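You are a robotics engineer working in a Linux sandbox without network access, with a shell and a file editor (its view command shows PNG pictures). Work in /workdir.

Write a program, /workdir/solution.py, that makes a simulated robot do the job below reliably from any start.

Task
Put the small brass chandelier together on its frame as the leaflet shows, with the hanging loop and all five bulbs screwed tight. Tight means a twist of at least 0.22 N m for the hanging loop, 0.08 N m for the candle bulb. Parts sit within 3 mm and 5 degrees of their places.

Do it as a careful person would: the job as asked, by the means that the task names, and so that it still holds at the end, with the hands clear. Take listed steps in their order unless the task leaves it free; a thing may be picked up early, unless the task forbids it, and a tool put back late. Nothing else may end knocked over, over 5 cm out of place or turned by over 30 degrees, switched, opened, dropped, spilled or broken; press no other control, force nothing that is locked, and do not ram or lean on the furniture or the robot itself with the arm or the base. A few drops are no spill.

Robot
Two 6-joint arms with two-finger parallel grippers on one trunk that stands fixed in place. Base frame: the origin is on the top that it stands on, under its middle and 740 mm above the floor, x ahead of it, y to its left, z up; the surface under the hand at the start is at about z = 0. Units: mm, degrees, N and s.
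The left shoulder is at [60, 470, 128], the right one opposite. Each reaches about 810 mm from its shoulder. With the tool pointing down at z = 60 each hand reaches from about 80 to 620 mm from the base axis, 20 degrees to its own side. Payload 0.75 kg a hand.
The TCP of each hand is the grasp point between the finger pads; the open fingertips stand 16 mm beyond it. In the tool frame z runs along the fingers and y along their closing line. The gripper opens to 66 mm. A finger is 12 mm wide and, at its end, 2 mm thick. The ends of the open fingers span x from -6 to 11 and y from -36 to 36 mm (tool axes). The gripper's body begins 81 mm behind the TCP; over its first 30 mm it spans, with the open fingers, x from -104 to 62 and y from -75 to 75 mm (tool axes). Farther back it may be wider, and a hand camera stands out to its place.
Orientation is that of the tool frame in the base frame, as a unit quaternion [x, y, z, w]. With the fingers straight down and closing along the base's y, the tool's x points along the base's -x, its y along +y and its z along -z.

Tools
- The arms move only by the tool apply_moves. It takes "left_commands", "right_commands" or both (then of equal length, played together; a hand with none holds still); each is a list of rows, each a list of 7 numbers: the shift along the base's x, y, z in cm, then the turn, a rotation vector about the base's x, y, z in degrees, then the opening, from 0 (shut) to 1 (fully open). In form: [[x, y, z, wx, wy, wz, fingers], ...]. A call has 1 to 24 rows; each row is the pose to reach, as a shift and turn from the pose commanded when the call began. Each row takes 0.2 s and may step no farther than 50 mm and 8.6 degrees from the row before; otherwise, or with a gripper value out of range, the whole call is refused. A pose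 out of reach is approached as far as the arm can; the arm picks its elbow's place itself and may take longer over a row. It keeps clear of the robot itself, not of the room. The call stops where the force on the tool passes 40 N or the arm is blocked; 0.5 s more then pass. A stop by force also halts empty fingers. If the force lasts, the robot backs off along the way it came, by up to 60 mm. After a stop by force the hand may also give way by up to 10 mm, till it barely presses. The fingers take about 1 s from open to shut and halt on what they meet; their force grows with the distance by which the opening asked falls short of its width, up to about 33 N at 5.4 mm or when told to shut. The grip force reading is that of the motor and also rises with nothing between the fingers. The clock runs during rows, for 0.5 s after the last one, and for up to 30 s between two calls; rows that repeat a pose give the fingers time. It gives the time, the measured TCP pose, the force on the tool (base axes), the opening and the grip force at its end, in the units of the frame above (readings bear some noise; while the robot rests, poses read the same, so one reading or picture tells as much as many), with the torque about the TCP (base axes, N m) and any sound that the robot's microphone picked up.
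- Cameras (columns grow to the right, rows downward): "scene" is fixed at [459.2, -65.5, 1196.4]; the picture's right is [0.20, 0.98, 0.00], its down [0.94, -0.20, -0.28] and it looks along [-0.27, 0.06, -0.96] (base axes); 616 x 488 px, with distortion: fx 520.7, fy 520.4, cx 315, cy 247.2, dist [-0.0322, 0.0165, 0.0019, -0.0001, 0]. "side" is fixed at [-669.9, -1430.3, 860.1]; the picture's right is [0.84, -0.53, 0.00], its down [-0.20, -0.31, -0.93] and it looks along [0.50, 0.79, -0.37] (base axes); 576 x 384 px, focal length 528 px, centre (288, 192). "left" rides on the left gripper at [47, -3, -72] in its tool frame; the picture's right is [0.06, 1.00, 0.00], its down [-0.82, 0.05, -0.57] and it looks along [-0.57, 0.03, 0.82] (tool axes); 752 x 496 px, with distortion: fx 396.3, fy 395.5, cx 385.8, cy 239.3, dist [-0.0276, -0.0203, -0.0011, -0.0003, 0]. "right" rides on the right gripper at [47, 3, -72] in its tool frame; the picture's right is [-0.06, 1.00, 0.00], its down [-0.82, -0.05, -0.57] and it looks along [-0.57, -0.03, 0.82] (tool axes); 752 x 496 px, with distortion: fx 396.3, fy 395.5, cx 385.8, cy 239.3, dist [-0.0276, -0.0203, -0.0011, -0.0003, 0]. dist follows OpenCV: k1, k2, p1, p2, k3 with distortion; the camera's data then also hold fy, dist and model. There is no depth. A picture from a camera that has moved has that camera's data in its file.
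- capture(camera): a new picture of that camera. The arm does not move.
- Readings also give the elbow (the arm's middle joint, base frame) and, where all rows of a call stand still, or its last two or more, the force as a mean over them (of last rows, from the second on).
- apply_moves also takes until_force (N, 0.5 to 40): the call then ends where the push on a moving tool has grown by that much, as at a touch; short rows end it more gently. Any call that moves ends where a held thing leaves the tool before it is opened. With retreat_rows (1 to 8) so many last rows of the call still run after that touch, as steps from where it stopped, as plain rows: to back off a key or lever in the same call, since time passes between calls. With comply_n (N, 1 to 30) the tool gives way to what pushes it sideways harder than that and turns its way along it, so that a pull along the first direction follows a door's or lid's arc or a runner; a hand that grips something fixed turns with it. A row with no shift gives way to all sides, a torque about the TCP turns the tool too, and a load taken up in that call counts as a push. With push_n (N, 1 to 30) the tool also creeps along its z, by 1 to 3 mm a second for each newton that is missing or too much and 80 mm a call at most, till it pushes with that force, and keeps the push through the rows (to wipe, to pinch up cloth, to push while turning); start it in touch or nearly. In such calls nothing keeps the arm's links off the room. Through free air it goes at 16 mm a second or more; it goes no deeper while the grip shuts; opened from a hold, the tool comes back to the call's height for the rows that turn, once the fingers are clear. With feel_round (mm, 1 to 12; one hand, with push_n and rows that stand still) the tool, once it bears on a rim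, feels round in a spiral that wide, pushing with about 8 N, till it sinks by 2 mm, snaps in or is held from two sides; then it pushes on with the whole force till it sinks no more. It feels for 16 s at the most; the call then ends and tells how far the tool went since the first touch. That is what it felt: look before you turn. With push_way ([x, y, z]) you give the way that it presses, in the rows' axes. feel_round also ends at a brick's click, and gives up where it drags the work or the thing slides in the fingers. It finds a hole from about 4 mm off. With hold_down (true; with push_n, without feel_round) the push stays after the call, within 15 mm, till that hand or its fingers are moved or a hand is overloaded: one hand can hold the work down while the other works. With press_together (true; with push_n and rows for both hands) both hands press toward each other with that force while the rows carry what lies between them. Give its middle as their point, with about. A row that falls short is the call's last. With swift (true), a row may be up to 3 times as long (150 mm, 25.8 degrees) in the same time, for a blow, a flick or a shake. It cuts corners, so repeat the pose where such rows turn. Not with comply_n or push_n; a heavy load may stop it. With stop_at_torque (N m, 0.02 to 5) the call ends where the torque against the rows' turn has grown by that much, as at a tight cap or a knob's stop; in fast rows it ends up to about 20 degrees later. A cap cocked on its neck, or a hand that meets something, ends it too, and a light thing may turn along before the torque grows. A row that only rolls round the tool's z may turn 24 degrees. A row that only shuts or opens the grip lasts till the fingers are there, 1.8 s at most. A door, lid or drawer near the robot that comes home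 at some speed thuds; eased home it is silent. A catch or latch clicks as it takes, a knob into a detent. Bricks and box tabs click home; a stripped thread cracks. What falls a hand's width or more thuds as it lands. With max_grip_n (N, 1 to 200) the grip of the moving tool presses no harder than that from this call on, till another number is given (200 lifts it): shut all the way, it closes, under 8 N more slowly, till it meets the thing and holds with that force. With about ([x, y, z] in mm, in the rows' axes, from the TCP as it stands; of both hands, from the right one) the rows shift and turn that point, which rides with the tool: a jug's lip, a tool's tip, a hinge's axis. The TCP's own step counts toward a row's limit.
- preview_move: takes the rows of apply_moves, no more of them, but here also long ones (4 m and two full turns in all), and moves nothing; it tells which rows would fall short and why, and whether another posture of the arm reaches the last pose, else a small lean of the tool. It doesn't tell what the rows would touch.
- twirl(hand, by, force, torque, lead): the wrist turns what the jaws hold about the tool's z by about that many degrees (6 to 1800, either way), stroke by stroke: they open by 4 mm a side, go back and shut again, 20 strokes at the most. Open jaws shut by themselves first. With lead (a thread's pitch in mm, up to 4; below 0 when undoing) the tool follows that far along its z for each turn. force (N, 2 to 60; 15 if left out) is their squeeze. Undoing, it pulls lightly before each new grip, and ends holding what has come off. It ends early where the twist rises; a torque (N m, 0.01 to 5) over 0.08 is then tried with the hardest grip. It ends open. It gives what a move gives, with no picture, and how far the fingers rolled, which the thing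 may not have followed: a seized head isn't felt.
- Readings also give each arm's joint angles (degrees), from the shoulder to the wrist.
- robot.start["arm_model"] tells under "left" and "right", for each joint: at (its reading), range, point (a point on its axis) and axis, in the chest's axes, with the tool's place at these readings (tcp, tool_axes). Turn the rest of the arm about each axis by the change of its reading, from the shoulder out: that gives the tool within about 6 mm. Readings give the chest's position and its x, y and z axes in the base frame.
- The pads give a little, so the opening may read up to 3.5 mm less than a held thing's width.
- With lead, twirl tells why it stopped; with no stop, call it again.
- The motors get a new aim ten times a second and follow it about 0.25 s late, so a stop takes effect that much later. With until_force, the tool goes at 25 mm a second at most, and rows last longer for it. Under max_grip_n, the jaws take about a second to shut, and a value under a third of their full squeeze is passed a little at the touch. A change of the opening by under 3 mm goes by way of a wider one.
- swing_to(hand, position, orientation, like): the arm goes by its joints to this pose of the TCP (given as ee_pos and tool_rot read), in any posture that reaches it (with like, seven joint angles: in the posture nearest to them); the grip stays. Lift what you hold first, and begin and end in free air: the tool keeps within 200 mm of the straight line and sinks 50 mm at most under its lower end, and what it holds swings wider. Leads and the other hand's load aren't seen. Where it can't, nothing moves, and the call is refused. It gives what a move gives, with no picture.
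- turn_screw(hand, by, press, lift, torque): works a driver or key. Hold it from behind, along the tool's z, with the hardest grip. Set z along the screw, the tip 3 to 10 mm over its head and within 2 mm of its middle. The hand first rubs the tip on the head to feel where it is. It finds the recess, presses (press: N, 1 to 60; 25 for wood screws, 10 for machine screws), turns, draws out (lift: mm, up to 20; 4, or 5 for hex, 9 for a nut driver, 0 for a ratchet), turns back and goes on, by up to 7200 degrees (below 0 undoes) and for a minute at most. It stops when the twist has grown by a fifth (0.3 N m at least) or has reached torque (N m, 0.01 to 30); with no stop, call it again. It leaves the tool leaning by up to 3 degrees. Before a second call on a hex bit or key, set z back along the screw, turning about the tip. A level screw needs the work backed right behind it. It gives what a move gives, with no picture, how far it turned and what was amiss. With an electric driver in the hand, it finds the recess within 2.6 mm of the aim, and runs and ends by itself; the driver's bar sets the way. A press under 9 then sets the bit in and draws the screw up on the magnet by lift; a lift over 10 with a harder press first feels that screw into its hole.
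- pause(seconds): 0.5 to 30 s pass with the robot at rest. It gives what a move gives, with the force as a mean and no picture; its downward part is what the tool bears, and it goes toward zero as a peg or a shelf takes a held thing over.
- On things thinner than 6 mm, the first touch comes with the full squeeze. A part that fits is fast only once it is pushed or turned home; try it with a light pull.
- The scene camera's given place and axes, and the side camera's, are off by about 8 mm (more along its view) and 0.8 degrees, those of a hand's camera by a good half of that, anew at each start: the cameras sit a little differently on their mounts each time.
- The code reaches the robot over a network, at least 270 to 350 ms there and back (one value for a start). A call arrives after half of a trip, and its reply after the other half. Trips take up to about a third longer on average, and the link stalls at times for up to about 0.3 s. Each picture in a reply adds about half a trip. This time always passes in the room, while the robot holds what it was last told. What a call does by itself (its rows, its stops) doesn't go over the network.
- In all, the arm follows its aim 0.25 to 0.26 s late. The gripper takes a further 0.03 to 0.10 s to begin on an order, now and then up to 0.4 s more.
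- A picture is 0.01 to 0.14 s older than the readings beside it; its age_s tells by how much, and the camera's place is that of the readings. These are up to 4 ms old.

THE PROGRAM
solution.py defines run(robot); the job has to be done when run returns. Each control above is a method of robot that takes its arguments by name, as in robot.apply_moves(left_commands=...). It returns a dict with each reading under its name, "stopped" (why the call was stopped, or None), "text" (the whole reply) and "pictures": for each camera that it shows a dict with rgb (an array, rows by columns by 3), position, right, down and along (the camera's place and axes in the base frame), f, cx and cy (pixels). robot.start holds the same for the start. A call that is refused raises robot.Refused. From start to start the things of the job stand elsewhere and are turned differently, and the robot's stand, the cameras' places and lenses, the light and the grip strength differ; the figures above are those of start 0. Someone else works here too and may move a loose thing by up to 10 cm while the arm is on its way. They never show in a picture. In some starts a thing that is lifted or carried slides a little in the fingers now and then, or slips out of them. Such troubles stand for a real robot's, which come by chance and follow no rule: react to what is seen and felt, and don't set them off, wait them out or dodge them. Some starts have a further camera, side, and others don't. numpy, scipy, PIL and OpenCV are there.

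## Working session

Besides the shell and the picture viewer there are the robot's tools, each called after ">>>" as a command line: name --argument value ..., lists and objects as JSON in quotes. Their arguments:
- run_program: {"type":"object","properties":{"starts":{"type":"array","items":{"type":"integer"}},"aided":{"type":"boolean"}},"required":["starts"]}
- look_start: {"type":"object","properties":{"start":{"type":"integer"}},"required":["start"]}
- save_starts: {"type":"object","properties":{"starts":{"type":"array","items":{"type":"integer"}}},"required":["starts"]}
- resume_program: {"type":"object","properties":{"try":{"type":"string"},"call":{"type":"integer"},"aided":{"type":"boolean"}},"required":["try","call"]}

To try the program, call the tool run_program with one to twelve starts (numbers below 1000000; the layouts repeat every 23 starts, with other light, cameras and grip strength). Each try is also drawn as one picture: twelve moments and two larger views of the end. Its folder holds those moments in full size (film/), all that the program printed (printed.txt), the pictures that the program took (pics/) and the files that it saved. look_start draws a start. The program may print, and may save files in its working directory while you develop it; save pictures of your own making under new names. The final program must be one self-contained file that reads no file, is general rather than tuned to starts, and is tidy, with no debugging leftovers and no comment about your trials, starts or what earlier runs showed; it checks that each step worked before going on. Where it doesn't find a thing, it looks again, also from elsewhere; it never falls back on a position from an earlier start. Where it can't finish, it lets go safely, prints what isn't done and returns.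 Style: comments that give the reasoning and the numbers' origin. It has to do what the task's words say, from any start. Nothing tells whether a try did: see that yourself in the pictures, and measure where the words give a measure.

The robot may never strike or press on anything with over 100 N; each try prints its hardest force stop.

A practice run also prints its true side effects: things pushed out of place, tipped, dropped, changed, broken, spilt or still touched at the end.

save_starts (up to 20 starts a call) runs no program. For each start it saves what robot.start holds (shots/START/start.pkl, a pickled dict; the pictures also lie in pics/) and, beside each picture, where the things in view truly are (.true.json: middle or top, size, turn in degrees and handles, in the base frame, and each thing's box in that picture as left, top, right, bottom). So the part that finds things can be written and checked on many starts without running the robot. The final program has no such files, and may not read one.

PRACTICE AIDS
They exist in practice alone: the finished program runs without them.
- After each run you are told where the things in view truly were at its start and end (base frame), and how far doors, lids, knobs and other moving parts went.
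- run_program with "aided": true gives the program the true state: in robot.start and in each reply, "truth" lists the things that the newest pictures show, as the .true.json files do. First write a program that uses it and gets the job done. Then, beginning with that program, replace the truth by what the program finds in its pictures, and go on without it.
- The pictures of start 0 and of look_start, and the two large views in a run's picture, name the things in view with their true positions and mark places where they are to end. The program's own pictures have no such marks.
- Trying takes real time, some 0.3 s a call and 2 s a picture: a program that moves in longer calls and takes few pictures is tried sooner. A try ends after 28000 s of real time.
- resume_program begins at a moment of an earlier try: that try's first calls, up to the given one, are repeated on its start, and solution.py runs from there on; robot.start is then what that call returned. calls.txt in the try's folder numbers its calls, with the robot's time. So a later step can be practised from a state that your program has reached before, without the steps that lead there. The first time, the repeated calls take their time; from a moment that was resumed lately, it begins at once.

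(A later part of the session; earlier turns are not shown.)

>>> run_program --starts '[15,7,2,9,12,13]' --aided true

```text
start 15: the program ran to its end; ended at 4229 s after 1640 calls; force stops 0; side effects: none; picture: runs/030_start15/film.png
truly, at the start (base frame, mm): brass column middle [253.0, 203.0, 41.0], turned -89.0 degrees; brass crown middle [362.0, 287.0, 12.0], turned -102.0 degrees; candle sleeve middle [38.0, 347.0, 29.0], turned -53.0 degrees; candle sleeve middle [77.0, 209.0, 29.0], turned -119.0 degrees; candle sleeve middle [306.0, 134.0, 29.0], turned -66.0 degrees; candle sleeve middle [246.0, 362.0, 29.0], turned -89.0 degrees; candle sleeve middle [294.0, 306.0, 29.0], turned -107.0 degrees; hanging loop middle [249.0, 420.0, 27.0], turned -76.0 degrees; candle bulb middle [65.0, -173.0, 52.0], turned -64.0 degrees; candle bulb middle [94.0, -232.0, 52.0], turned -64.0 degrees; candle bulb middle [124.0, -291.0, 52.0], turned -64.0 degrees; candle bulb middle [139.0, -173.0, 52.0], turned -64.0 degrees; candle bulb middle [168.0, -232.0, 52.0], turned -64.0 degrees; leaflet middle [457.0, -236.0, 133.0], turned -77.0 degrees
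truly, at the end (base frame, mm): brass column middle [300.0, 10.0, 127.0], turned 156.0 degrees; brass crown middle [300.0, 10.0, 180.0], turned -109.0 degrees; candle sleeve middle [38.0, 347.0, 29.0], turned -53.0 degrees; candle sleeve middle [77.0, 209.0, 29.0], turned -119.0 degrees; candle sleeve middle [414.0, 243.0, 12.0], turned -151.0 degrees; candle sleeve middle [246.0, 362.0, 29.0], turned -89.0 degrees; candle sleeve middle [294.0, 306.0, 29.0], turned -107.0 degrees; hanging loop middle [436.0, 282.0, 8.0], turned -17.0 degrees; candle bulb middle [65.0, -173.0, 52.0], turned -64.0 degrees; candle bulb middle [94.0, -232.0, 52.0], turned -64.0 degrees; candle bulb middle [124.0, -291.0, 52.0], turned -64.0 degrees; candle bulb middle [139.0, -173.0, 52.0], turned -64.0 degrees; candle bulb middle [168.0, -232.0, 52.0], turned -64.0 degrees; leaflet middle [473.0, -243.0, 133.0], turned -101.0 degrees; bulb holder middle [124.0, -217.0, 11.0], turned -64.0 degrees
t 15.0 -134.7 [-0.6 -1.5 -0.7 -0.3 -0.3 -0. ] [-2.9  3.5 -0.6] [-1. -7.  4.] 0.2 
1553   shut 0.0 [-0.3 -1.6 -0.1 -0.3 -0.2  0.3] [-4. -7. -1.] 
1554   swept 15.0 -134.71 [-0.9 -1.6 -1.  -0.3 -0.2 -0. ] [-4.1  3.3 -0.9] [-3. -5.  8.] 0.0 
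1559   shut 0.0 [ 0.3 -0.7 -0.4 -0.3 -0.1  0.4] [-9. -4. -4.] 
1560   swept 15.0 -134.79 [-1.2 -2.3 -1.4 -0.3 -0.3 -0. ] [-3.4  3.3 -2. ] [  1. -10.   6.] 0.0 
1565   shut 0.4 [-0.5 -1.6 -0.2 -0.1 -0.1  0.4] [-4. -1. -3.] 
1566   swept 15.0 -134.74 [-1.2 -1.5 -0.5 -0.2 -0.2  0. ] [-4.1  3.1 -1.9] [-7. -5.  5.] 0.4 
1571   shut 0.0 [-0.2 -1.2 -0.1 -0.1 -0.2  0.6] [-5. -2. -4.] 
1572   swept 15.0 -134.47 [-0.6 -0.6 -1.4 -0.5 -0.3 -0. ] [-3.5  3.6 -1.7] [ 0. -7.  5.] 0.0 
1577   shut 0.0 [ 0.3 -0.7 -0.1 -0.  -0.2  0.5] [6. 5. 3.] 
1578   swept 15.0 -134.61 [-0.9 -1.3 -1.1 -0.2 -0.1 -0. ] [-3.9  2.9 -0.6] [-2. -2.  8.] 0.0 
1583   shut 0.0 [ 0.  -1.6  0.2 -0.3 -0.1  0.4] [-7.  0. -7.] 
1584   swept 15.0 -134.54 [-0.8  0.2 -1.2 -0.3 -0.4  0. ] [-3.   3.1 -1.6] [-1. -7.  6.] 0.0 
1589   shut 0.0 [-0.6 -0.  -0.8 -0.  -0.2  0.8] [-2.  0. -7.] 
1590   swept 15.0 -134.42 [-0.7  0.3 -1.5 -0.6 -0.4 -0. ] [-3.2  2.8 -1.4] [-2. -6.  4.] 0.0 
1595   shut 0.0 [-0.2 -0.6 -0.4  0.2 -0.2  0.5] [-4. -2. -4.] 
1596   swept 15.0 -134.75 [-1.1 -1.7 -1.2 -0.4 -0.3 -0. ] [-2.3  2.4 -1.3] [-1. -4.  6.] 0.0 
1601   shut 0.2 [-0.5 -1.1  0.5  0.  -0.2  0.3] [-7. -6. -5.] 
1602   swept 15.0 -134.62 [-1.4 -1.  -1.2 -0.5 -0.2 -0. ] [-3.8  3.6 -1.2] [  1. -10.   6.] 0.2 
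1607   shut 0.1 [ 0.  -1.8 -0.1 -0.  -0.2  0.5] [4. 0. 7.] 
1608   swept 15.0 -134.9 [-0.4 -1.9 -3.2 -0.4 -0.2 -0. ] [-3.   3.  -1.1] [-3. -8.  2.] 0.1 
1614   shut 0.0 [-0.3 -0.   0.8 -0.  -0.1  0.4] [-2.  1. -3.] 
1615   swept 15.0 -135.05 [-1.4 -0.9  0.2 -0.2  0.  -0. ] [-3.9  2.7 -1.3] [-1. -6.  6.] 0.0 
1620   shut 0.0 [ 0.2 -0.4  1.  -0.4 -0.4  0.3] [ 3. 11.  2.] 
1621   swept 15.0 -134.65 [-1.6 -0.6 -0.9 -0.4 -0.3 -0. ] [-3.4  4.1 -1.3] [ 0. -6.  6.] 0.0 
1626   shut 0.0 [-0.4 -0.3  0.4  0.1 -0.2  0.6] [2. 6. 0.] 
1627   swept 15.0 -134.56 [-0.4 -1.6 -1.3 -0.1 -0.  -0. ] [-3.5  3.9 -1.2] [ -2. -10.   5.] 0.0 
1632   shut 0.0 [ 0.5 -1.9 -0.1 -0.2 -0.2  0.7] [-4.  0. -4.] 
1633   swept 15.0 -134.81 [-0.5 -2.1 -1.1 -0.1  0.1 -0. ] [-3.3  3.  -1. ] [-1. -5.  9.] 0.0 
hanging loop: the loop does not get tight
Stopped: the hanging loop could not be fitted. Not done: hanging loop, sleeve 1, sleeve 2, sleeve 3, sleeve 4, sleeve 5, bulb 1, bulb 2, bulb 3, bulb 4, bulb 5
cpu 234 calls 1640

start 7: the program ran to its end; ended at 1842 s after 799 calls; force stops 0; side effects: none; picture: runs/030_start7/film.png
truly, at the start (base frame, mm): brass column middle [239.0, 231.0, 41.0], turned -96.0 degrees; brass crown middle [324.0, 252.0, 12.0], turned -70.0 degrees; candle sleeve middle [57.0, 260.0, 29.0], turned -63.0 degrees; candle sleeve middle [285.0, 398.0, 29.0], turned -62.0 degrees; candle sleeve middle [175.0, 207.0, 29.0], turned -106.0 degrees; candle sleeve middle [233.0, 368.0, 29.0], turned -73.0 degrees; candle sleeve middle [158.0, 296.0, 29.0], turned -54.0 degrees; hanging loop middle [433.0, 312.0, 27.0], turned -72.0 degrees; candle bulb middle [186.0, -165.0, 52.0], turned -94.0 degrees; candle bulb middle [182.0, -231.0, 52.0],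 turned -94.0 degrees; candle bulb middle [178.0, -296.0, 52.0], turned -94.0 degrees; candle bulb middle [250.0, -202.0, 52.0], turned -94.0 degrees; candle bulb middle [246.0, -268.0, 52.0], turned -94.0 degrees; leaflet middle [436.0, -280.0, 133.0], turned -78.0 degrees; bulb holder middle [215.0, -233.0, 11.0], turned -94.0 degrees
truly, at the end (base frame, mm): brass column middle [301.0, 10.0, 127.0], turned 37.0 degrees; brass crown middle [300.0, 10.0, 180.0], turned -48.0 degrees; candle sleeve middle [152.0, 10.0, 123.0], turned 10.0 degrees; candle sleeve middle [254.0, -131.0, 123.0], turned -23.0 degrees; candle sleeve middle [420.0, -77.0, 123.0], turned 164.0 degrees; candle sleeve middle [420.0, 97.0, 123.0], turned -42.0 degrees; candle sleeve middle [255.0, 151.0, 123.0], turned 92.0 degrees; hanging loop middle [300.0, 10.0, 219.0], turned -5.0 degrees; candle bulb middle [152.0, 10.0, 182.0], turned 4.0 degrees; candle bulb middle [420.0, -77.0, 182.0], turned -38.0 degrees; candle bulb middle [254.0, 151.0, 182.0], turned -128.0 degrees; candle bulb middle [254.0, -131.0, 182.0], turned -156.0 degrees; candle bulb middle [420.0, 97.0, 182.0], turned -117.0 degrees; leaflet middle [461.0, -287.0, 133.0], turned -103.0 degrees; bulb holder middle [214.0, -234.0, 11.0], turned -93.0 degrees; tall side middle [270.0, 724.0, 51.0], turned 0.0 degrees
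wept 52.5 -68.14 [ 0.2  0.2 -0.5  0.1 -0.4 -0. ] [-0.4 -1.7  0. ] [ 12.   1. -16.] 31.8 
719    try 3 [ 14. -28.  17.] 31.8 -0.73 
720    try 6 [ 19. -34.  26.] 31.8 -3.11 
721    try 9 [10. -2. 57.] 31.9 -4.34 
725  spot [-0.2 -0.  -0.5  0.2  0.  -0. ] 89 0.94 [k81] est-truth [-3.5  0.9 -0.7] tilt 0
725 DONE bulb 4 [ -0.2  -0.   -0.5   0.1   0.1 -72.5] 
725 GRIP bulb 5 right [ 247.2 -200.4    7.9] up 1.0 pitch 20.0 depth 6.0 score 43.0 
728  spot [-0.  -0.9 -0.   0.2 -0.   0. ] 111 0.98 [k82] est-truth [-2.9  0.5 -0.3] tilt 0
730  spot [ 0.   0.4 -0.8  0.  -0.   0. ] 190 0.86 [k83] est-truth [-2.9  0.9 -1. ] tilt 0
736  shut 32.4 [-0.3 -0.5  0.8 -0.4 -0.1  0.1] 
738  held [ 0.7  0.5  0.1  0.1 -0.3 -0.5] 162 0.9 [k84] est-truth [-3.1  0.3 -1.2] tilt 0
741  held [ 0.1  0.1 -0.2  0.   0.2 -0. ] 162 0.92 [k85] est-truth [-3.4  0.7 -0.9] tilt 1
741  local [ 0.1 -0.1 -0.1  0.  -0.  -0. ] 445 0.94 [k86]
747    over [-1.4  0.8  3.7] tilt [ 0.2 -0.1] F [ 0.9  1.4 -0.4] w 32.4 
748    down [-0.4 -0.2 -6.6] tilt [-0.2 -0.2] F [-1.9 -1.3  8.3] w 32.2 
750    turned [-0.6  1.2 -6.9] tilt [-0.4 -0.3] F [-2.  -2.7  2.6] w 32.2 
751    pulled [-1.8  0.5 -6.3] tilt [0.8 0.7] F [  2.5   1.5 -17.1] w 32.1 
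754  stroke 330.0 right -22.5 0 
758  spot [ 0.7  0.  -0.4 -0.1 -0.1  0. ] 88 0.95 [k87] est-truth [-2.2  1.6 -0. ] tilt 0
760  spot [-0.2  0.4 -0.5  0.3 -0.3  0. ] 197 0.96 [k88] est-truth [-2.7  1.9 -0.5] tilt 0
764   shut 32.5 [-0.7 -0.5 -0.4 -0.3  0.2 -0.3] [-3. -3. -1.] 
766   swept -22.5 -337.28 [ 0.4 -0.8 -2.7 -0.7  0.4  0. ] [-0.8 -3.7 -0.3] [ 6. -7.  3.] 32.5 
772   shut 32.2 [-0.6 -0.6 -0.4 -0.   0.2  0. ] [-2.  1. -1.] 
774   swept -22.5 -337.28 [ 0.2 -0.5 -2.5 -0.9  0.5  0. ] [-0.2 -0.8  0.4] [-10.  15.   5.] 32.2 
780   shut 32.2 [ 0.2  0.3 -0.2  0.2  0.1 -0. ] [-1.  9. -1.] 
782   swept -22.5 -337.46 [ 0.1  0.2 -2.4 -0.5  0.2  0. ] [2.4 4.6 0.5] [-3. 17. -2.] 32.2 
788   shut 32.2 [ 0.1  0.4 -0.9  0.1 -0.1 -0. ] [-11.   1.   3.] 
  STOP 789 stopped in row 11 (right hand): the torque grew by the amount asked; the commanded pose is now the measured one
790   swept -22.5 -97.47 [-0.   0.4 -1.1 -0.1 -0.4 -0. ] [0.7 1.8 0.7] [-23.  23. -12.] 32.2 
791    try 3 [-8. -7. 13.] 32.2 -0.36 
792    try 6 [  9. -12.  31.] 32.2 -3.05 
793    try 9 [ 6. -7. 55.] 32.2 -3.52 
797  spot [-0.  -0.6 -0.2 -0.   0.1  0. ] 89 0.93 [k89] est-truth [-2.8  1.  -0.4] tilt 0
797 DONE bulb 5 [  -0.    -0.6   -0.2   -0.1    0.1 -101. ] 
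The chandelier is put together.
cpu 301 calls 799

start 2: the program ran to its end; ended at 1883 s after 793 calls; force stops 0; side effects: none; picture: runs/030_start2/film.png
truly, at the start (base frame, mm): brass column middle [420.0, 221.0, 41.0], turned -114.0 degrees; brass crown middle [333.0, 336.0, 12.0], turned -95.0 degrees; candle sleeve middle [124.0, 280.0, 29.0], turned -120.0 degrees; candle sleeve middle [110.0, 231.0, 29.0], turned -100.0 degrees; candle sleeve middle [186.0, 273.0, 29.0], turned -109.0 degrees; candle sleeve middle [324.0, 270.0, 29.0], turned -86.0 degrees; candle sleeve middle [255.0, 297.0, 29.0], turned -129.0 degrees; hanging loop middle [187.0, 468.0, 27.0], turned -93.0 degrees; candle bulb middle [74.0, -140.0, 52.0], turned -80.0 degrees; candle bulb middle [86.0, -205.0, 52.0], turned -80.0 degrees; candle bulb middle [97.0, -270.0, 52.0], turned -80.0 degrees; candle bulb middle [145.0, -161.0, 52.0], turned -80.0 degrees; candle bulb middle [156.0, -226.0, 52.0], turned -80.0 degrees; bulb holder middle [118.0, -200.0, 11.0], turned -80.0 degrees; leaflet middle [526.0, -257.0, 133.0], turned -96.0 degrees
truly, at the end (base frame, mm): brass column middle [300.0, 10.0, 127.0], turned 20.0 degrees; brass crown middle [300.0, 10.0, 180.0], turned -116.0 degrees; candle sleeve middle [255.0, 150.0, 123.0], turned 47.0 degrees; candle sleeve middle [420.0, 97.0, 123.0], turned -105.0 degrees; candle sleeve middle [254.0, -131.0, 123.0], turned 6.0 degrees; candle sleeve middle [152.0, 10.0, 123.0], turned -72.0 degrees; candle sleeve middle [420.0, -77.0, 123.0], turned -109.0 degrees; hanging loop middle [300.0, 10.0, 219.0], turned 168.0 degrees; candle bulb middle [420.0, 97.0, 182.0], turned -11.0 degrees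; candle bulb middle [254.0, -131.0, 182.0], turned 150.0 degrees; candle bulb middle [152.0, 10.0, 182.0], turned -147.0 degrees; candle bulb middle [254.0, 151.0, 182.0], turned -59.0 degrees; candle bulb middle [420.0, -77.0, 182.0], turned 176.0 degrees; bulb holder middle [118.0, -200.0, 11.0], turned -80.0 degrees; leaflet middle [526.0, -257.0, 133.0], turned -96.0 degrees; tall side middle [270.0, 724.0, 51.0], turned 0.0 degrees
lt 0
714  spot [-0.4 -0.  -0.3  0.  -0.1  0. ] 190 0.95 [k88] est-truth [ 3.3 -1.2 -0.4] tilt 0
719  shut 32.3 [-0.3 -0.   0.4  0.1 -0.2 -0.1] 
721  held [ 0.6  0.2  0.   0.1 -0.8 -0.4] 162 0.96 [k89] est-truth [ 3.  -0.8 -0.4] tilt 0
724  held [ 0.1  0.1 -0.3 -0.   0.1  0. ] 161 0.97 [k90] est-truth [ 2.8 -2.2 -0.1] tilt 1
724  local [ 0.2 -0.2  0.1  0.   0.1  0. ] 372 0.92 [k91]
729    over [-0.1  0.2  4.5] tilt [0.2 0. ] F [-1.4 -1.9 -0.8] w 32.3 
730    down [ 0.2 -0.  -6.3] tilt [-0.  -0.2] F [-2.7 -4.1  8.3] w 32.2 
732    turned [ 1.3  0.1 -7.3] tilt [-0.2 -0.3] F [-2.9 -5.9  7. ] w 31.8 
733    pulled [ 0.6 -0.8 -7.2] tilt [0.3 1. ] F [  1.   -1.7 -12.7] w 31.8 
736  stroke 330.0 right -30.0 0 
740  spot [ 0.4 -0.1 -0.1  0.1  0.   0. ] 88 0.95 [k92] est-truth [ 3.3 -1.2  0.2] tilt 0
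742  spot [ 0.1  0.1 -0.6  0.1 -0.3 -0. ] 194 1.0 [k93] est-truth [ 3.2 -1.2 -0.4] tilt 0
744   shut 32.1 [ 0.8 -0.3  0.6  0.1 -0.   0.2] [-20.  -8.  -3.] 
746   swept -30.0 -344.94 [ 0.5 -0.  -1.5  0.  -0.2  0. ] [ 2.5  3.  -0.2] [-4. -6.  3.] 32.2 
752   shut 32.5 [ 0.8 -0.3  0.3  0.  -0.1 -0. ] [-7.  9. -4.] 
754   swept -30.0 -344.77 [ 0.3 -0.  -2.  -0.1  0.  -0. ] [ 0.9 -0.3 -1.4] [ 12. -19.  -1.] 32.5 
760   shut 32.3 [ 1.1  0.5 -0.6  0.2 -0.  -0. ] [ 2. 12. -2.] 
762   swept -30.0 -344.67 [ 0.4  0.6 -2.9 -0.1 -0.1 -0. ] [3.6 4.3 0.5] [-1.  2.  1.] 32.2 
768   shut 32.4 [ 1.   0.2 -0.3 -0.   0.   0.1] [12. -3.  1.] 
  STOP 769 stopped in row 10 (right hand): the torque grew by the amount asked; the commanded pose is now the measured one
770   swept -30.0 -103.58 [ 1.  -0.8 -0.8  0.2  0.   0. ] [0.1 0.3 1.8] [ -9.   7. -16.] 32.4 
771    try 3 [11.  2. 17.] 32.4 -0.58 
772    try 6 [14.  2. 14.] 32.4 -3.92 
773    try 9 [13. -2. 20.] 32.4 -6.28 
774    try 12 [-10.   4.  14.] 32.2 -9.43 
775    try 15 [-11.   7.  23.] 31.9 -11.86 
780   shut 31.7 [ 1.4  0.2 -1.4 -0.2 -0.2  1.1] [-26. -10.  -6.] 
  STOP 781 stopped in row 2 (right hand): the torque grew by the amount asked; the commanded pose is now the measured one
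782   swept -30.0 -30.53 [ 1.4  0.2 -1.4 -0.1 -0.3  0. ] [-0.2  0.   1.8] [ -9.   3. -16.] 32.2 
783    try 3 [-13. -13.  17.] 32.2 -0.21 
784    try 6 [-12. -17.  18.] 32.2 -3.19 
785    try 9 [-18.  -5.  41.] 32.2 -4.53 
786    try 12 [10. -1. 44.] 32.6 -7.69 
790  spot [ 0.4  0.2 -0.   0.1  0.   0. ] 89 0.94 [k94] est-truth [ 3.3 -0.9 -0.2] tilt 0
790 DONE bulb 5 [  0.4   0.2  -0.    0.    0.1 -38.2] 
The chandelier is put together.
cpu 282 calls 793

start 9: the program ran to its end; ended at 1922 s after 842 calls; force stops 0; side effects: none; picture: runs/030_start9/film.png
truly, at the start (base frame, mm): brass column middle [260.0, 141.0, 41.0], turned -56.0 degrees; brass crown middle [473.0, 241.0, 12.0], turned -74.0 degrees; candle sleeve middle [213.0, 428.0, 29.0], turned -86.0 degrees; candle sleeve middle [132.0, 328.0, 29.0], turned -95.0 degrees; candle sleeve middle [167.0, 205.0, 29.0], turned -111.0 degrees; candle sleeve middle [215.0, 321.0, 29.0], turned -102.0 degrees; candle sleeve middle [207.0, 269.0, 29.0], turned -107.0 degrees; hanging loop middle [266.0, 457.0, 27.0], turned -84.0 degrees; candle bulb middle [313.0, -173.0, 52.0], turned -121.0 degrees; candle bulb middle [279.0, -229.0, 52.0], turned -121.0 degrees; candle bulb middle [245.0, -285.0, 52.0], turned -121.0 degrees; candle bulb middle [352.0, -235.0, 52.0], turned -121.0 degrees; candle bulb middle [318.0, -291.0, 52.0], turned -121.0 degrees; bulb holder middle [307.0, -246.0, 11.0], turned -121.0 degrees; leaflet middle [563.0, -288.0, 133.0], turned -89.0 degrees
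truly, at the end (base frame, mm): brass column middle [350.0, 10.0, 127.0], turned -65.0 degrees; brass crown middle [350.0, 11.0, 180.0], turned -92.0 degrees; candle sleeve middle [304.0, 151.0, 123.0], turned -20.0 degrees; candle sleeve middle [201.0, 10.0, 123.0], turned 84.0 degrees; candle sleeve middle [470.0, -77.0, 123.0], turned -118.0 degrees; candle sleeve middle [304.0, -130.0, 123.0], turned -8.0 degrees; candle sleeve middle [470.0, 97.0, 123.0], turned -18.0 degrees; hanging loop middle [350.0, 10.0, 219.0], turned -65.0 degrees; candle bulb middle [304.0, -131.0, 182.0], turned -167.0 degrees; candle bulb middle [470.0, 97.0, 182.0], turned -147.0 degrees; candle bulb middle [304.0, 151.0, 182.0], turned 40.0 degrees; candle bulb middle [202.0, 10.0, 182.0], turned 51.0 degrees; candle bulb middle [470.0, -77.0, 182.0], turned -30.0 degrees; bulb holder middle [307.0, -245.0, 11.0], turned -123.0 degrees; leaflet middle [563.0, -288.0, 133.0], turned -89.0 degrees; tall side middle [320.0, 724.0, 51.0], turned 0.0 degrees
 commanded pose is now the measured one
758   swept -90.0 -91.07 [ 1.4 -0.9 -0.  -0.2  0.   0. ] [-0.7  3.   0. ] [ -7.  16. -15.] 32.4 
759    try 3 [ 9. 29. 15.] 32.4 -0.65 
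760    try 6 [13. 22. 36.] 32.4 -2.11 
761    try 9 [-13.   0.  47.] 32.4 -4.62 
765  spot [ 0.1 -0.1 -0.2 -0.1  0.2 -0. ] 90 0.98 [k81] est-truth [ 2.1  2.7 -0.4] tilt 0
765 DONE bulb 4 [  0.1  -0.1  -0.2  -0.2   0.1 -95.7] 
765 GRIP bulb 5 right [ 316.5 -169.3    7.9] up 1.0 pitch 20.0 depth 6.0 score 42.64 
770  spot [ 1.2  0.7  0.6 -0.   0.  -0. ] 111 0.99 [k82] est-truth [3.7 2.4 0.4] tilt 0
772  spot [ 0.1  0.6 -0.6  0.3  0.1 -0. ] 210 0.84 [k83] est-truth [ 3.9  2.8 -0.2] tilt 0
776  shut 32.4 [ 2.2  0.3  1.   0.3  0.  -0.2] 
778  held [-0.  -1.6  3.6 -0.4 -3.9  1.1] 167 0.57 [k84] est-truth [ 1.7  4.7 -4.5] tilt 3
781  held [-0.1 -0.3 -2.1 -0.4  1.4  1.1] 161 0.63 [k85] est-truth [ 3.2  4.3 -3.3] tilt 3
781  local [ 0.1 -0.5  0.3  0.1  0.1 -0. ] 306 0.94 [k86]
787    over [-1.1 -1.2  3.2] tilt [0.1 0.2] F [0.7 0.4 0.9] w 32.4 
788    down [-0.5  0.8 -8.6] tilt [ 0.1 -0.1] F [-0.2 -1.   5.1] w 32.3 
790    turned [ 0.8  0.7 -9.1] tilt [-0.3 -0.5] F [-1.4 -3.8  0. ] w 32.4 
791    pulled [ 0.1 -0.2 -8.9] tilt [0.3 0.5] F [  2.5   0.8 -13.7] w 32.2 
794  stroke 330.0 right -37.5 0 
798  spot [-0.7 -0.3 -0.  -0.1 -0.1  0. ] 90 0.94 [k87] est-truth [2.8 3.7 0.3] tilt 0
800  spot [ 0.   0.2 -0.6  0.  -0.2  0. ] 198 0.92 [k88] est-truth [ 2.7  3.9 -0.3] tilt 0
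804   shut 31.9 [ 0.1 -0.4  0.6  0.2  0.1 -0. ] [-6.  6.  0.] 
806   swept -37.5 -352.31 [-0.4 -0.1 -1.7 -0.2  0.5  0. ] [0.2 1.9 3.3] [-17.  16.   2.] 31.9 
814   shut 32.6 [ 0.6 -0.1  2.1  0.1 -0.3 -0. ] [ 4. -3.  3.] 
816   swept -37.5 -352.32 [-0.4  0.5  0.1  0.1  0.6  0. ] [3.2 3.1 1.8] [ 8. 33.  0.] 32.6 
822   shut 32.0 [ 0.2 -0.5 -1.1 -0.1  0.   0. ] [-8. -1. -4.] 
824   swept -37.5 -352.17 [-0.3  0.4 -2.8 -0.5  0.9  0. ] [ 1.5  1.5 -1.8] [-2. 41.  3.] 31.9 
832   shut 32.5 [ 0.4 -0.   1.3  0.1 -0.1  0.2] [ -2. -16.   4.] 
  STOP 833 stopped in row 11 (right hand): the torque grew by the amount asked; the commanded pose is now the measured one
834   swept -37.5 -118.49 [ 0.3 -1.8  0.8 -0.1  0.   0. ] [-0.6 -0.5 -0.5] [  5.  -3. -14.] 32.5 
835    try 3 [ 30. -18.  29.] 32.5 -0.1 
836    try 6 [-10.  12.  43.] 32.5 -2.21 
840  spot [-0.2  0.2 -0.1  0.1  0.  -0. ] 88 0.91 [k89] est-truth [ 3.4  4.1 -0.2] tilt 0
840 DONE bulb 5 [  -0.2    0.2   -0.1    0.     0.1 -120.7] 
The chandelier is put together.
cpu 258 calls 842

start 12: the program ran to its end; ended at 745 s after 232 calls; force stops 0; side effects: none; picture: runs/030_start12/film.png
truly, at the start (base frame, mm): brass column middle [355.0, 242.0, 41.0], turned -99.0 degrees; brass crown middle [470.0, 293.0, 12.0], turned -80.0 degrees; candle sleeve middle [184.0, 364.0, 29.0], turned 120.0 degrees; candle sleeve middle [132.0, 306.0, 29.0], turned -104.0 degrees; candle sleeve middle [240.0, 322.0, 29.0], turned -117.0 degrees; candle sleeve middle [189.0, 293.0, 29.0], turned -118.0 degrees; candle sleeve middle [285.0, 224.0, 29.0], turned -58.0 degrees; hanging loop middle [336.0, 340.0, 27.0], turned -76.0 degrees; candle bulb middle [299.0, -314.0, 52.0], turned -52.0 degrees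; candle bulb middle [340.0, -366.0, 52.0], turned -52.0 degrees; candle bulb middle [381.0, -418.0, 52.0], turned -52.0 degrees; candle bulb middle [371.0, -299.0, 52.0], turned -52.0 degrees; candle bulb middle [412.0, -351.0, 52.0], turned -52.0 degrees; bulb holder middle [366.0, -346.0, 11.0], turned -52.0 degrees; leaflet middle [594.0, -196.0, 133.0], turned -91.0 degrees
truly, at the end (base frame, mm): brass column middle [350.0, 10.0, 127.0], turned -40.0 degrees; brass crown middle [350.0, 11.0, 180.0], turned 144.0 degrees; candle sleeve middle [195.0, 311.0, 12.0], turned 85.0 degrees; candle sleeve middle [132.0, 306.0, 29.0], turned -104.0 degrees; candle sleeve middle [240.0, 322.0, 29.0], turned -117.0 degrees; candle sleeve middle [190.0, 287.0, 29.0], turned -121.0 degrees; candle sleeve middle [285.0, 224.0, 29.0], turned -58.0 degrees; hanging loop middle [191.0, 407.0, 8.0], turned 171.0 degrees; candle bulb middle [299.0, -314.0, 52.0], turned -52.0 degrees; candle bulb middle [340.0, -366.0, 52.0], turned -52.0 degrees; candle bulb middle [381.0, -418.0, 52.0], turned -52.0 degrees; candle bulb middle [371.0, -299.0, 52.0], turned -52.0 degrees; candle bulb middle [412.0, -351.0, 52.0], turned -52.0 degrees; bulb holder middle [366.0, -346.0, 11.0], turned -52.0 degrees; tall side middle [320.0, 724.0, 51.0], turned 0.0 degrees
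 -0.7 -0.1  0.2  0.3] 181 0.87 [k8] est-truth [-0.6  0.8 -0.3] tilt 1
99  held [ 0.2  0.  -0.2 -0.   0.2  0.1] 180 0.85 [k9] est-truth [-0.1  1.4 -0.5] tilt 0
99  local [-0.1 -0.   0.  -0.   0.   0.1] 246 0.88 [k10]
105    over [ 0.3 -0.3  3.6] tilt [-0.1  0.2] F [ 2.3 -0.3 -0.4] w 48.7 
106    down [-0.8 -0.7 -9.3] tilt [-0.1  0.1] F [ 1.7 -2.9  1.7] w 48.7 
107    home [ -0.4  -1.1 -33.4] tilt [0.1 0.9] F [-0.2 -1.1  9.2] w 48.7 
111  spot [ 0.2  1.   0.4 -0.6  0.1  0. ] 107 0.83 [k11] est-truth [0.3 1.1 0. ] tilt 0
111 DONE crown [  0.2   1.    0.4  -0.    0.9 165. ] 
111 GRIP hanging loop left [335.9 340.9  -0. ] up 1.0 pitch 45.0 depth 1.0 score 42.9 
114  spot [-0.1  0.  -0.5 -0.  -0.1  0.4] 126 0.86 [k12] est-truth [-0.2  0.9 -1.2] tilt 0
116  spot [-0.5  0.5  0.6 -0.3 -0.2  0.1] 256 0.78 [k13] est-truth [-0.8  1.6 -0.6] tilt 0
121  shut 5.6 [ 1.3  0.3  1.8 -0.1 -0.3 -0.1] 
123  held [-1.5  2.2 -0.2 -0.  -1.   0. ] 169 0.82 [k14] est-truth [-0.3  2.2 -1.1] tilt 0
126  held [ 0.1  0.  -0.2 -0.   0.7 -0.3] 169 0.79 [k15] est-truth [-0.6  1.6 -0.2] tilt 2
126  local [ 0.1 -0.4 -0.   0.   0.1 -0. ] 71 0.76 [k16]
hanging loop: the loop is not where it was
  TEXT 132 heard: thud
140  inspect [  0.   -0.2   3.2   1.2   0.  150.8] 4 494 0.22 
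202 gone sleeve [189.2 293.9  -0.1] 97 0.31 
202   not sleeve [514.4 -12.4  12.7] up 0.05 score 0.21 360 0.52 
202   not sleeve [ 338.  -263.6   10.6] up -0.0 score 0.22 172 0.52 
232 gone sleeve [183.8 364.4  -0. ] 255 0.16 
232 found sleeve [190.  287.8  28.6] up 1.0 score 0.44 373 0.84 
232 found loop [191.8 407.3   7.6] up -0.2 score 0.45 278 0.86 
232 found sleeve [195.2 311.8  11.6] up 0.01 score 0.37 226 0.82 
232   not sleeve [ 438.  -390.1   11.1] up 0.0 score 0.26 99 0.63 
232   not sleeve [ 338.2 -263.8   10.6] up -0.01 score 0.24 211 0.51 
232   not sleeve [ 440.9 -364.4   11.6] up 0.0 score 0.22 135 0.46 
232   not sleeve [ 513.4 -134.4   13.5] up 0.03 score 0.24 238 0.46 
hanging loop: neither hand finds a grip on the loop
hanging loop: neither hand finds a grip on the loop
hanging loop: neither hand finds a grip on the loop
hanging loop: neither hand finds a grip on the loop
hanging loop: neither hand finds a grip on the loop
hanging loop: neither hand finds a grip on the loop
hanging loop: neither hand finds a grip on the loop
Stopped: the hanging loop could not be fitted. Not done: hanging loop, sleeve 1, sleeve 2, sleeve 3, sleeve 4, sleeve 5, bulb 1, bulb 2, bulb 3, bulb 4, bulb 5
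cpu 1149 calls 232

start 13: the program ran to its end; ended at 1789 s after 785 calls; force stops 3, the hardest at 43 N; side effects: none; picture: runs/030_start13/film.png
truly, at the start (base frame, mm): brass column middle [399.0, 141.0, 41.0], turned -53.0 degrees; brass crown middle [357.0, 280.0, 12.0], turned -100.0 degrees; candle sleeve middle [114.0, 285.0, 29.0], turned -108.0 degrees; candle sleeve middle [281.0, 336.0, 29.0], turned -96.0 degrees; candle sleeve middle [286.0, 234.0, 29.0], turned -60.0 degrees; candle sleeve middle [186.0, 282.0, 29.0], turned -124.0 degrees; candle sleeve middle [156.0, 203.0, 29.0], turned -115.0 degrees; hanging loop middle [401.0, 438.0, 27.0], turned -85.0 degrees; candle bulb middle [133.0, -209.0, 52.0], turned -65.0 degrees; candle bulb middle [160.0, -269.0, 52.0], turned -65.0 degrees; candle bulb middle [187.0, -329.0, 52.0], turned -65.0 degrees; candle bulb middle [206.0, -212.0, 52.0], turned -65.0 degrees; candle bulb middle [234.0, -272.0, 52.0], turned -65.0 degrees; leaflet middle [481.0, -244.0, 133.0], turned -99.0 degrees; bulb holder middle [190.0, -255.0, 11.0], turned -65.0 degrees
truly, at the end (base frame, mm): brass column middle [300.0, 10.0, 127.0], turned -86.0 degrees; brass crown middle [300.0, 10.0, 180.0], turned -130.0 degrees; candle sleeve middle [255.0, 151.0, 123.0], turned 46.0 degrees; candle sleeve middle [420.0, 97.0, 123.0], turned 16.0 degrees; candle sleeve middle [254.0, -131.0, 123.0], turned 19.0 degrees; candle sleeve middle [153.0, 10.0, 123.0], turned -82.0 degrees; candle sleeve middle [420.0, -77.0, 123.0], turned -116.0 degrees; hanging loop middle [300.0, 10.0, 219.0], turned -16.0 degrees; candle bulb middle [420.0, 97.0, 182.0], turned 36.0 degrees;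 candle bulb middle [254.0, -131.0, 182.0], turned 163.0 degrees; candle bulb middle [420.0, -77.0, 182.0], turned 56.0 degrees; candle bulb middle [152.0, 10.0, 182.0], turned 2.0 degrees; candle bulb middle [254.0, 151.0, 182.0], turned -100.0 degrees; bulb holder middle [190.0, -255.0, 11.0], turned -65.0 degrees; leaflet middle [481.0, -244.0, 133.0], turned -99.0 degrees; tall side middle [270.0, 724.0, 51.0], turned 0.0 degrees
32.0 
708    try 3 [ 42. -19.  16.] 32.0 -0.71 
709    try 6 [  5. -10.  15.] 32.0 -3.83 
710    try 9 [10. -6. 54.] 31.9 -4.86 
711    try 12 [-14.   3.  70.] 31.9 -6.48 
715  spot [ 0.2  0.  -0.2  0.   0.   0. ] 87 0.95 [k84] est-truth [ 2.2 -2.3 -0.4] tilt 0
715 DONE bulb 4 [  0.2   0.   -0.2   0.    0.1 -17.5] 
715 GRIP bulb 5 right [ 161.4 -271.3    8. ] up 1.0 pitch 20.0 depth 6.0 score 43.0 
718  spot [-0.3  0.1  0.3  0.   0.1  0. ] 110 0.97 [k85] est-truth [ 1.3 -2.2  0.1] tilt 0
720  spot [-0.3 -0.2 -0.3  0.   0.1  0. ] 189 0.93 [k86] est-truth [ 1.1 -2.3 -0.2] tilt 0
724  shut 32.7 [-0.1 -0.8  0.9 -0.   0.1 -0.2] 
726  held [ 0.1  0.8 -0.5  0.1 -1.3 -0.3] 165 0.98 [k87] est-truth [ 1.7 -2.4  0.1] tilt 0
729  held [-0.5  0.   0.5  0.   1.2 -0.1] 166 0.93 [k88] est-truth [ 1.5 -2.8 -0.4] tilt 2
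729  local [ 0.1 -0.   0.1  0.   0.1  0. ] 343 0.91 [k89]
733    over [-0.1 -0.1  3.4] tilt [0.2 0.2] F [-1.5 -2.2 -0.9] w 32.7 
734    down [-0.4  0.2 -6.3] tilt [0. 0.] F [-1.  -2.3  7.5] w 32.7 
736    turned [ 0.2  0.3 -7.2] tilt [-0.5 -0.3] F [-2.3 -4.8  3.8] w 32.8 
737    pulled [-0.7 -0.6 -6.6] tilt [0.9 0.7] F [  2.3   0.9 -14.9] w 32.7 
740  stroke 330.0 right -30.0 0 
744  spot [-0.1  0.  -0.7 -0.1 -0.1  0. ] 88 0.95 [k90] est-truth [ 1.9 -2.  -0.3] tilt 0
746  spot [ 0.1  0.2 -0.2  0.3 -0.1  0. ] 196 0.97 [k91] est-truth [ 1.9 -2.  -0.5] tilt 0
748   shut 32.9 [-0.3 -0.  -0.6  0.  -0.   0.2] [-13.  -4.   0.] 
750   swept -30.0 -344.91 [-0.   0.2 -2.5 -0.6  0.5  0. ] [ 1.8  2.  -6.1] [7. 8. 7.] 32.9 
756   shut 31.8 [ 0.5  0.8  0.7 -0.  -0.3  0. ] [-16.  -5.  -2.] 
758   swept -30.0 -344.31 [-0.2  1.1 -1.6  0.1 -0.2  0. ] [3.3 6.4 0.5] [ -6. -18.   5.] 31.8 
764   shut 32.5 [ 0.6  0.9  0.8  0.3 -0.1  0.2] [-2.  0. -1.] 
766   swept -30.0 -344.63 [-0.3  1.2 -1.3  0.   0.  -0. ] [0.9 3.2 0. ] [ 2. -4.  0.] 32.5 
773   shut 31.7 [-0.6 -0.3 -0.9 -0.   0.1  0.2] [-13.  -8.   0.] 
  STOP 774 stopped in row 10 (right hand): the torque grew by the amount asked; the commanded pose is now the measured one
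775   swept -30.0 -100.4 [-0.7  0.2 -1.5  0.  -0.3 -0. ] [0.2 1.1 0.9] [ -9.   4. -15.] 31.7 
776    try 3 [ 8. -6. 15.] 31.7 -1.06 
777    try 6 [  9. -12.  19.] 31.7 -3.67 
778    try 9 [ 15. -13.  49.] 31.7 -4.87 
779    try 12 [-15.   6.  63.] 31.9 -7.02 
783  spot [-0.1 -0.2 -0.2 -0.  -0.   0. ] 89 1.0 [k92] est-truth [ 1.9 -2.3 -0.4] tilt 0
783 DONE bulb 5 [  -0.1   -0.2   -0.2    0.    -0.  -107.4] 
The chandelier is put together.
cpu 254 calls 785
```

```bash
cd /workdir; sed -n 100,122p /tmp/top.log; grep -v -E "^[0-9]+ +(found|not)" runs/030_start15/printed.txt | sed -n 1,75p | cut -c1-170 | tail -48; echo; tail -32 runs/030_start12/printed.txt | head -16 | cut -c1-170; grep -n -B3 -A6 "force" runs/030_start13/printed.txt | cut -c1-170 | head -60
```

```text
21:11:22
  PID USER      PR  NI    VIRT    RES    SHR S  %CPU  %MEM     TIME+ COMMAND
 5759 agent     20   0  864484 472880  59116 R  35.8  11.6   2:24.04 python3.13
 5796 agent     20   0  867424 476224  59516 R  35.8  11.7   2:10.36 python3.13
 5775 agent     20   0  883480 492196  59392 R  31.3  12.1   2:23.87 python3.13
 5800 agent     20   0  869356 478032  59392 R  31.3  11.7   2:12.40 python3.13
 5763 agent     20   0  879744 488184  59156 R  26.9  12.0   2:25.05 python3.13
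 5780 agent     20   0  865008 473596  59224 R  26.9  11.6   2:19.74 python3.13
    1 root      10 -10   75328  18756   9836 S   0.0   0.5   1:02.92 process_a+
               total        used        free      shared  buff/cache   available
Mem:            3987        2869         991          13         348        1117
21:12:22
  PID USER      PR  NI    VIRT    RES    SHR S  %CPU  %MEM     TIME+ COMMAND
 5780 agent     20   0  775248 383756  59224 R  70.7   9.4   2:44.33 python3.13
 5800 agent     20   0  651000 259828  59392 R  47.1   6.4   2:36.80 python3.13
 5759 agent     20   0  632872 241396  59116 R  42.4   5.9   2:47.92 python3.13
  441 root      20   0   26292  20680   5636 S   4.7   0.5   3:21.95 python3.13
    1 root      10 -10   75868  19296   9836 S   0.0   0.5   1:03.17 process_a+
    2 root      20   0       0      0      0 S   0.0   0.0   0:00.00 kthreadd
    3 root      20   0       0      0      0 S   0.0   0.0   0:00.00 pool_work+
               total        used        free      shared  buff/cache   available
Mem:            3987        1656        2217          13         335        2330
21:13:23
129  spot [ 0.3 -0.3 -0.  -0.4  0.2  0. ] 89 0.98 [k7] est-truth [ 1.3 -3.2 -0.5] tilt 0
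131  spot [ 0.1  0.3  0.1  0.3 -0.1 -0. ] 242 0.87 [k8] est-truth [ 1.4 -3.  -0.5] tilt 0
133  shut 48.8 [-0.2  0.1 -1.2 -0.2  0.4  0. ] 
135  held [-0.9  0.7 -1.6 -0.6  0.3  4. ] 175 0.81 [k9] est-truth [ 0.7 -2.9 -0.3] tilt 4
138  held [ 0.1  0.1 -0.2 -0.1 -0.3  0.8] 175 0.86 [k10] est-truth [-1.3 -3.3 -0.4] tilt 1
138  local [ 0.1  0.  -0.   0.   0.1  0. ] 264 0.79 [k11]
144    over [-0.1 -0.4  2.5] tilt [ 0.2 -0.1] F [ 3.  -3.4  1.2] w 48.8 
145    down [-0.8 -1.3 -7. ] tilt [0.2 0.1] F [ 1.5 -3.7  0.6] w 48.8 
146    home [ -1.   -2.  -32.9] tilt [0.1 0.9] F [ 2.6 -1.6  6.9] w 49.0 
150  spot [ 0.5  1.1  0.5 -0.4 -0.  -0. ] 104 0.87 [k12] est-truth [-0.8 -2.3  0.1] tilt 0
150 DONE crown [  0.5   1.1   0.5  -0.3  -0.3 -67.5] 
150 GRIP hanging loop left [250.2 417.2  -0.1] up 1.0 pitch 20.0 depth 1.0 score 37.95 
154  spot [ 0.3 -0.4 -0.2  0.1  0.2  0.2] 125 0.91 [k13] est-truth [ 1.5 -3.3 -0.9] tilt 0
156  spot [-0.1 -0.4  0.1 -0.4  0.3  0.1] 264 0.73 [k14] est-truth [ 1.5 -3.5 -0.8] tilt 0
159  shut 5.6 [ 2.6 -2.8  0.9 -0.2 -0.2 -0.1] 
161  held [-0.3 -0.9 -0.9  0.2 -3.1 -0. ] 122 0.93 [k15] est-truth [ 2.  -4.9 -0.5] tilt 0
164  held [ -1.4   0.2   4.4  -0.1 -19.5   0.7] 79 0.92 [k16] est-truth [ 1.3 -4.9 -0.9] tilt 8
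164  local [-0.2 -0.  -0.  -0.  -0.1  0.1] 304 0.89 [k17]
170    over [-2.4  6.4  1.9] tilt [-0.2  0.1] F [-0.5 -0.5 -1.8] w 5.8 
  TEXT 171 left hand out of reach, approached as far as the arm can: row 1 (row 1: the arm is stretched; short by 5.0 mm and 0.0 degrees)
172    down [-2.4  6.2  2.7] tilt [-0.2  0.2] F [ 0.1 -0.3 -1.8] w 5.8 
  TEXT 173 the left tool went since the first touch: [5.3, 8.5, -6.2]
173    felt [  2.3  14.6 -14.7] tilt [-0.7  1.2] F [-0.8  0.1  7.2] w 5.9 
175    turned [  9.3   4.  -11.5] tilt [-1.2 -0.1] F [ 2.5 -1.1 10.6] w 5.8 
176    pulled [  4.2   3.9 -11.4] tilt [-0.9 -0.4] F [ 3.2 -4.1  4.5] w 5.8 
  TEXT 178 heard: thud
179  stroke 165.0 left 15.0 45 
182  spot [-0.2 -3.3  1.1 -0.  -0.3  0.5] 101 0.24 [k18] est-truth [-137.7 -278.7  220.4] tilt 102
184  spot [ 6.2  3.   3.6 -0.1  0.6  1.3] 251 0.27 [k19] est-truth [-130.9 -272.4  222.8] tilt 102
188   shut 0.0 [-0.9 -1.3 -0.   0.3  0.1 -0.2] [-1. -2.  3.] 
189   swept -82.5 -135.28 [-1.5 -0.5  1.8 -0.2 -0.4  0. ] [-3.8  3.  -1.2] [-2. -4.  4.] 0.0 
195   shut 0.0 [-0.7 -2.4 -0.8  0.   0.1  0.2] [-4. -4. -3.] 
196   swept 15.0 -134.84 [-1.4 -1.9 -1.3 -0.1  0.1 -0. ] [-3.6  2.8 -1.8] [-4. -6.  5.] 0.0 
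201   shut 0.0 [-0.8 -1.8 -0.8 -0.5 -0.3  0.2] [-2. -2. -5.] 
202   swept 15.0 -134.54 [-1.1 -1.4 -0.9 -0.4 -0.3 -0. ] [-2.8  3.6 -2.2] [-4. -5.  7.] 0.0 
207   shut 0.0 [-0.6 -0.2  0.1 -0.  -0.2  0.5] [-1. -3. -3.] 
208   swept 15.0 -134.76 [-1.4 -1.4 -1.3 -0.4 -0.4  0. ] [-2.   4.  -1.3] [-4. -7.  6.] 0.0 
213   shut 0.2 [-0.1 -0.8 -0.4  0.1 -0.2  0.4] [4. 5. 1.] 
214   swept 15.0 -134.49 [-1.6 -1.3 -1.2 -0.5 -0.3 -0. ] [-3.5  2.7 -1.9] [-2. -8.  4.] 0.2 
219   shut 0.0 [-0.5 -0.9 -0.6 -0.1 -0.2  0.6] [3. 9. 4.] 
220   swept 15.0 -134.63 [-2.  -0.7 -1.5 -0.5 -0.4 -0. ] [-3.3  3.4 -1.2] [-3. -8.  7.] 0.0 
225   shut 0.0 [-0.8 -1.3 -1.   0.1 -0.2  0.5] [ 1. -1.  0.] 
226   swept 15.0 -134.54 [-1.3 -1.  -0.8 -0.3 -0.5  0. ] [-3.7  3.3 -1.5] [ 0. -6.  7.] 0.0 
231   shut 0.1 [-0.8 -0.8 -0.5  0.1 -0.1  0.4] [-3. -5. -1.] 
232   swept 15.0 -134.78 [-1.  -0.6 -0.7 -0.5 -0.3 -0. ] [-2.6  3.6 -0.4] [-3. -8.  7.] 0.1 
237   shut 0.2 [-0.6 -1.   0.2  0.1 -0.2  0.5] [-3.  0. -6.] 
238   swept 15.0 -134.78 [-1.  -1.2 -0.6 -0.5 -0.2 -0. ] [-3.4  3.3 -1.3] [-1. -9.  4.] 0.2 
243   shut 0.0 [-1.2 -1.7 -0.3 -0.  -0.1  0.4] [ 0. -3.  2.] 

111  spot [ 0.2  1.   0.4 -0.6  0.1  0. ] 107 0.83 [k11] est-truth [0.3 1.1 0. ] tilt 0
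111 DONE crown [  0.2   1.    0.4  -0.    0.9 165. ] 
111 GRIP hanging loop left [335.9 340.9  -0. ] up 1.0 pitch 45.0 depth 1.0 score 42.9 
114  spot [-0.1  0.  -0.5 -0.  -0.1  0.4] 126 0.86 [k12] est-truth [-0.2  0.9 -1.2] tilt 0
116  spot [-0.5  0.5  0.6 -0.3 -0.2  0.1] 256 0.78 [k13] est-truth [-0.8  1.6 -0.6] tilt 0
121  shut 5.6 [ 1.3  0.3  1.8 -0.1 -0.3 -0.1] 
123  held [-1.5  2.2 -0.2 -0.  -1.   0. ] 169 0.82 [k14] est-truth [-0.3  2.2 -1.1] tilt 0
126  held [ 0.1  0.  -0.2 -0.   0.7 -0.3] 169 0.79 [k15] est-truth [-0.6  1.6 -0.2] tilt 2
126  local [ 0.1 -0.4 -0.   0.   0.1 -0. ] 71 0.76 [k16]
hanging loop: the loop is not where it was
  TEXT 132 heard: thud
140  inspect [  0.   -0.2   3.2   1.2   0.  150.8] 4 494 0.22 
202 gone sleeve [189.2 293.9  -0.1] 97 0.31 
202   not sleeve [514.4 -12.4  12.7] up 0.05 score 0.21 360 0.52 
202   not sleeve [ 338.  -263.6   10.6] up -0.0 score 0.22 172 0.52 
232 gone sleeve [183.8 364.4  -0. ] 255 0.16 
22-67  shut 43.4 [ 0.3 -1.3  0.3 -0.2 -0.5 -0.1] 
23-69  held [ 0.4  0.  -0.3 -0.1  0.1  0.6] 208 0.17 [k2] est-truth [-0.7  2.4 44.2] tilt 1
24-column: the column does not sit in the fingers as it should
25:  STOP 71 stopped in row 4 (left hand): the force on the tool passed its limit at 42 N (the readings are from after the stop); the commanded pose is now the measured o
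26:  STOP 74 stopped in row 2 (left hand): the force on the tool passed its limit at 40 N (the readings are from after the stop); the commanded pose is now the measured o
27:  STOP 76 stopped in row 11 (left hand): the force on the tool passed its limit at 43 N (the readings are from after the stop); the commanded pose is now the measured 
28-80 GRIP column left [401.3 138.2  -0.8] up 1.0 pitch 35.0 depth 6.0 score 34.2 
29-83  spot [ 5.3 -3.8 -0.1  0.1  0.2 -0. ] 199 0.87 [k3] est-truth [ 1.7 -2.8 -1.1] tilt 0
30-85  spot [-0.1 -0.2  0.4 -0.1 -0.1 -0. ] 267 0.87 [k4] est-truth [ 1.5 -2.9 -0.7] tilt 0
31-87  shut 42.9 [ 1.1 -1.2 -0.3  0.  -0.3 -0.2] 
32-89  held [-1.3  0.6 -0.8  0.  -5.  -0.4] 208 0.87 [k5] est-truth [ 1.7 -2.9 -0.7] tilt 3
33-93  held [-0.  -0.   0.1  0.  -0.6 -0.1] 211 0.9 [k6] est-truth [ 1.9 -2.6 -0.8] tilt 0
```

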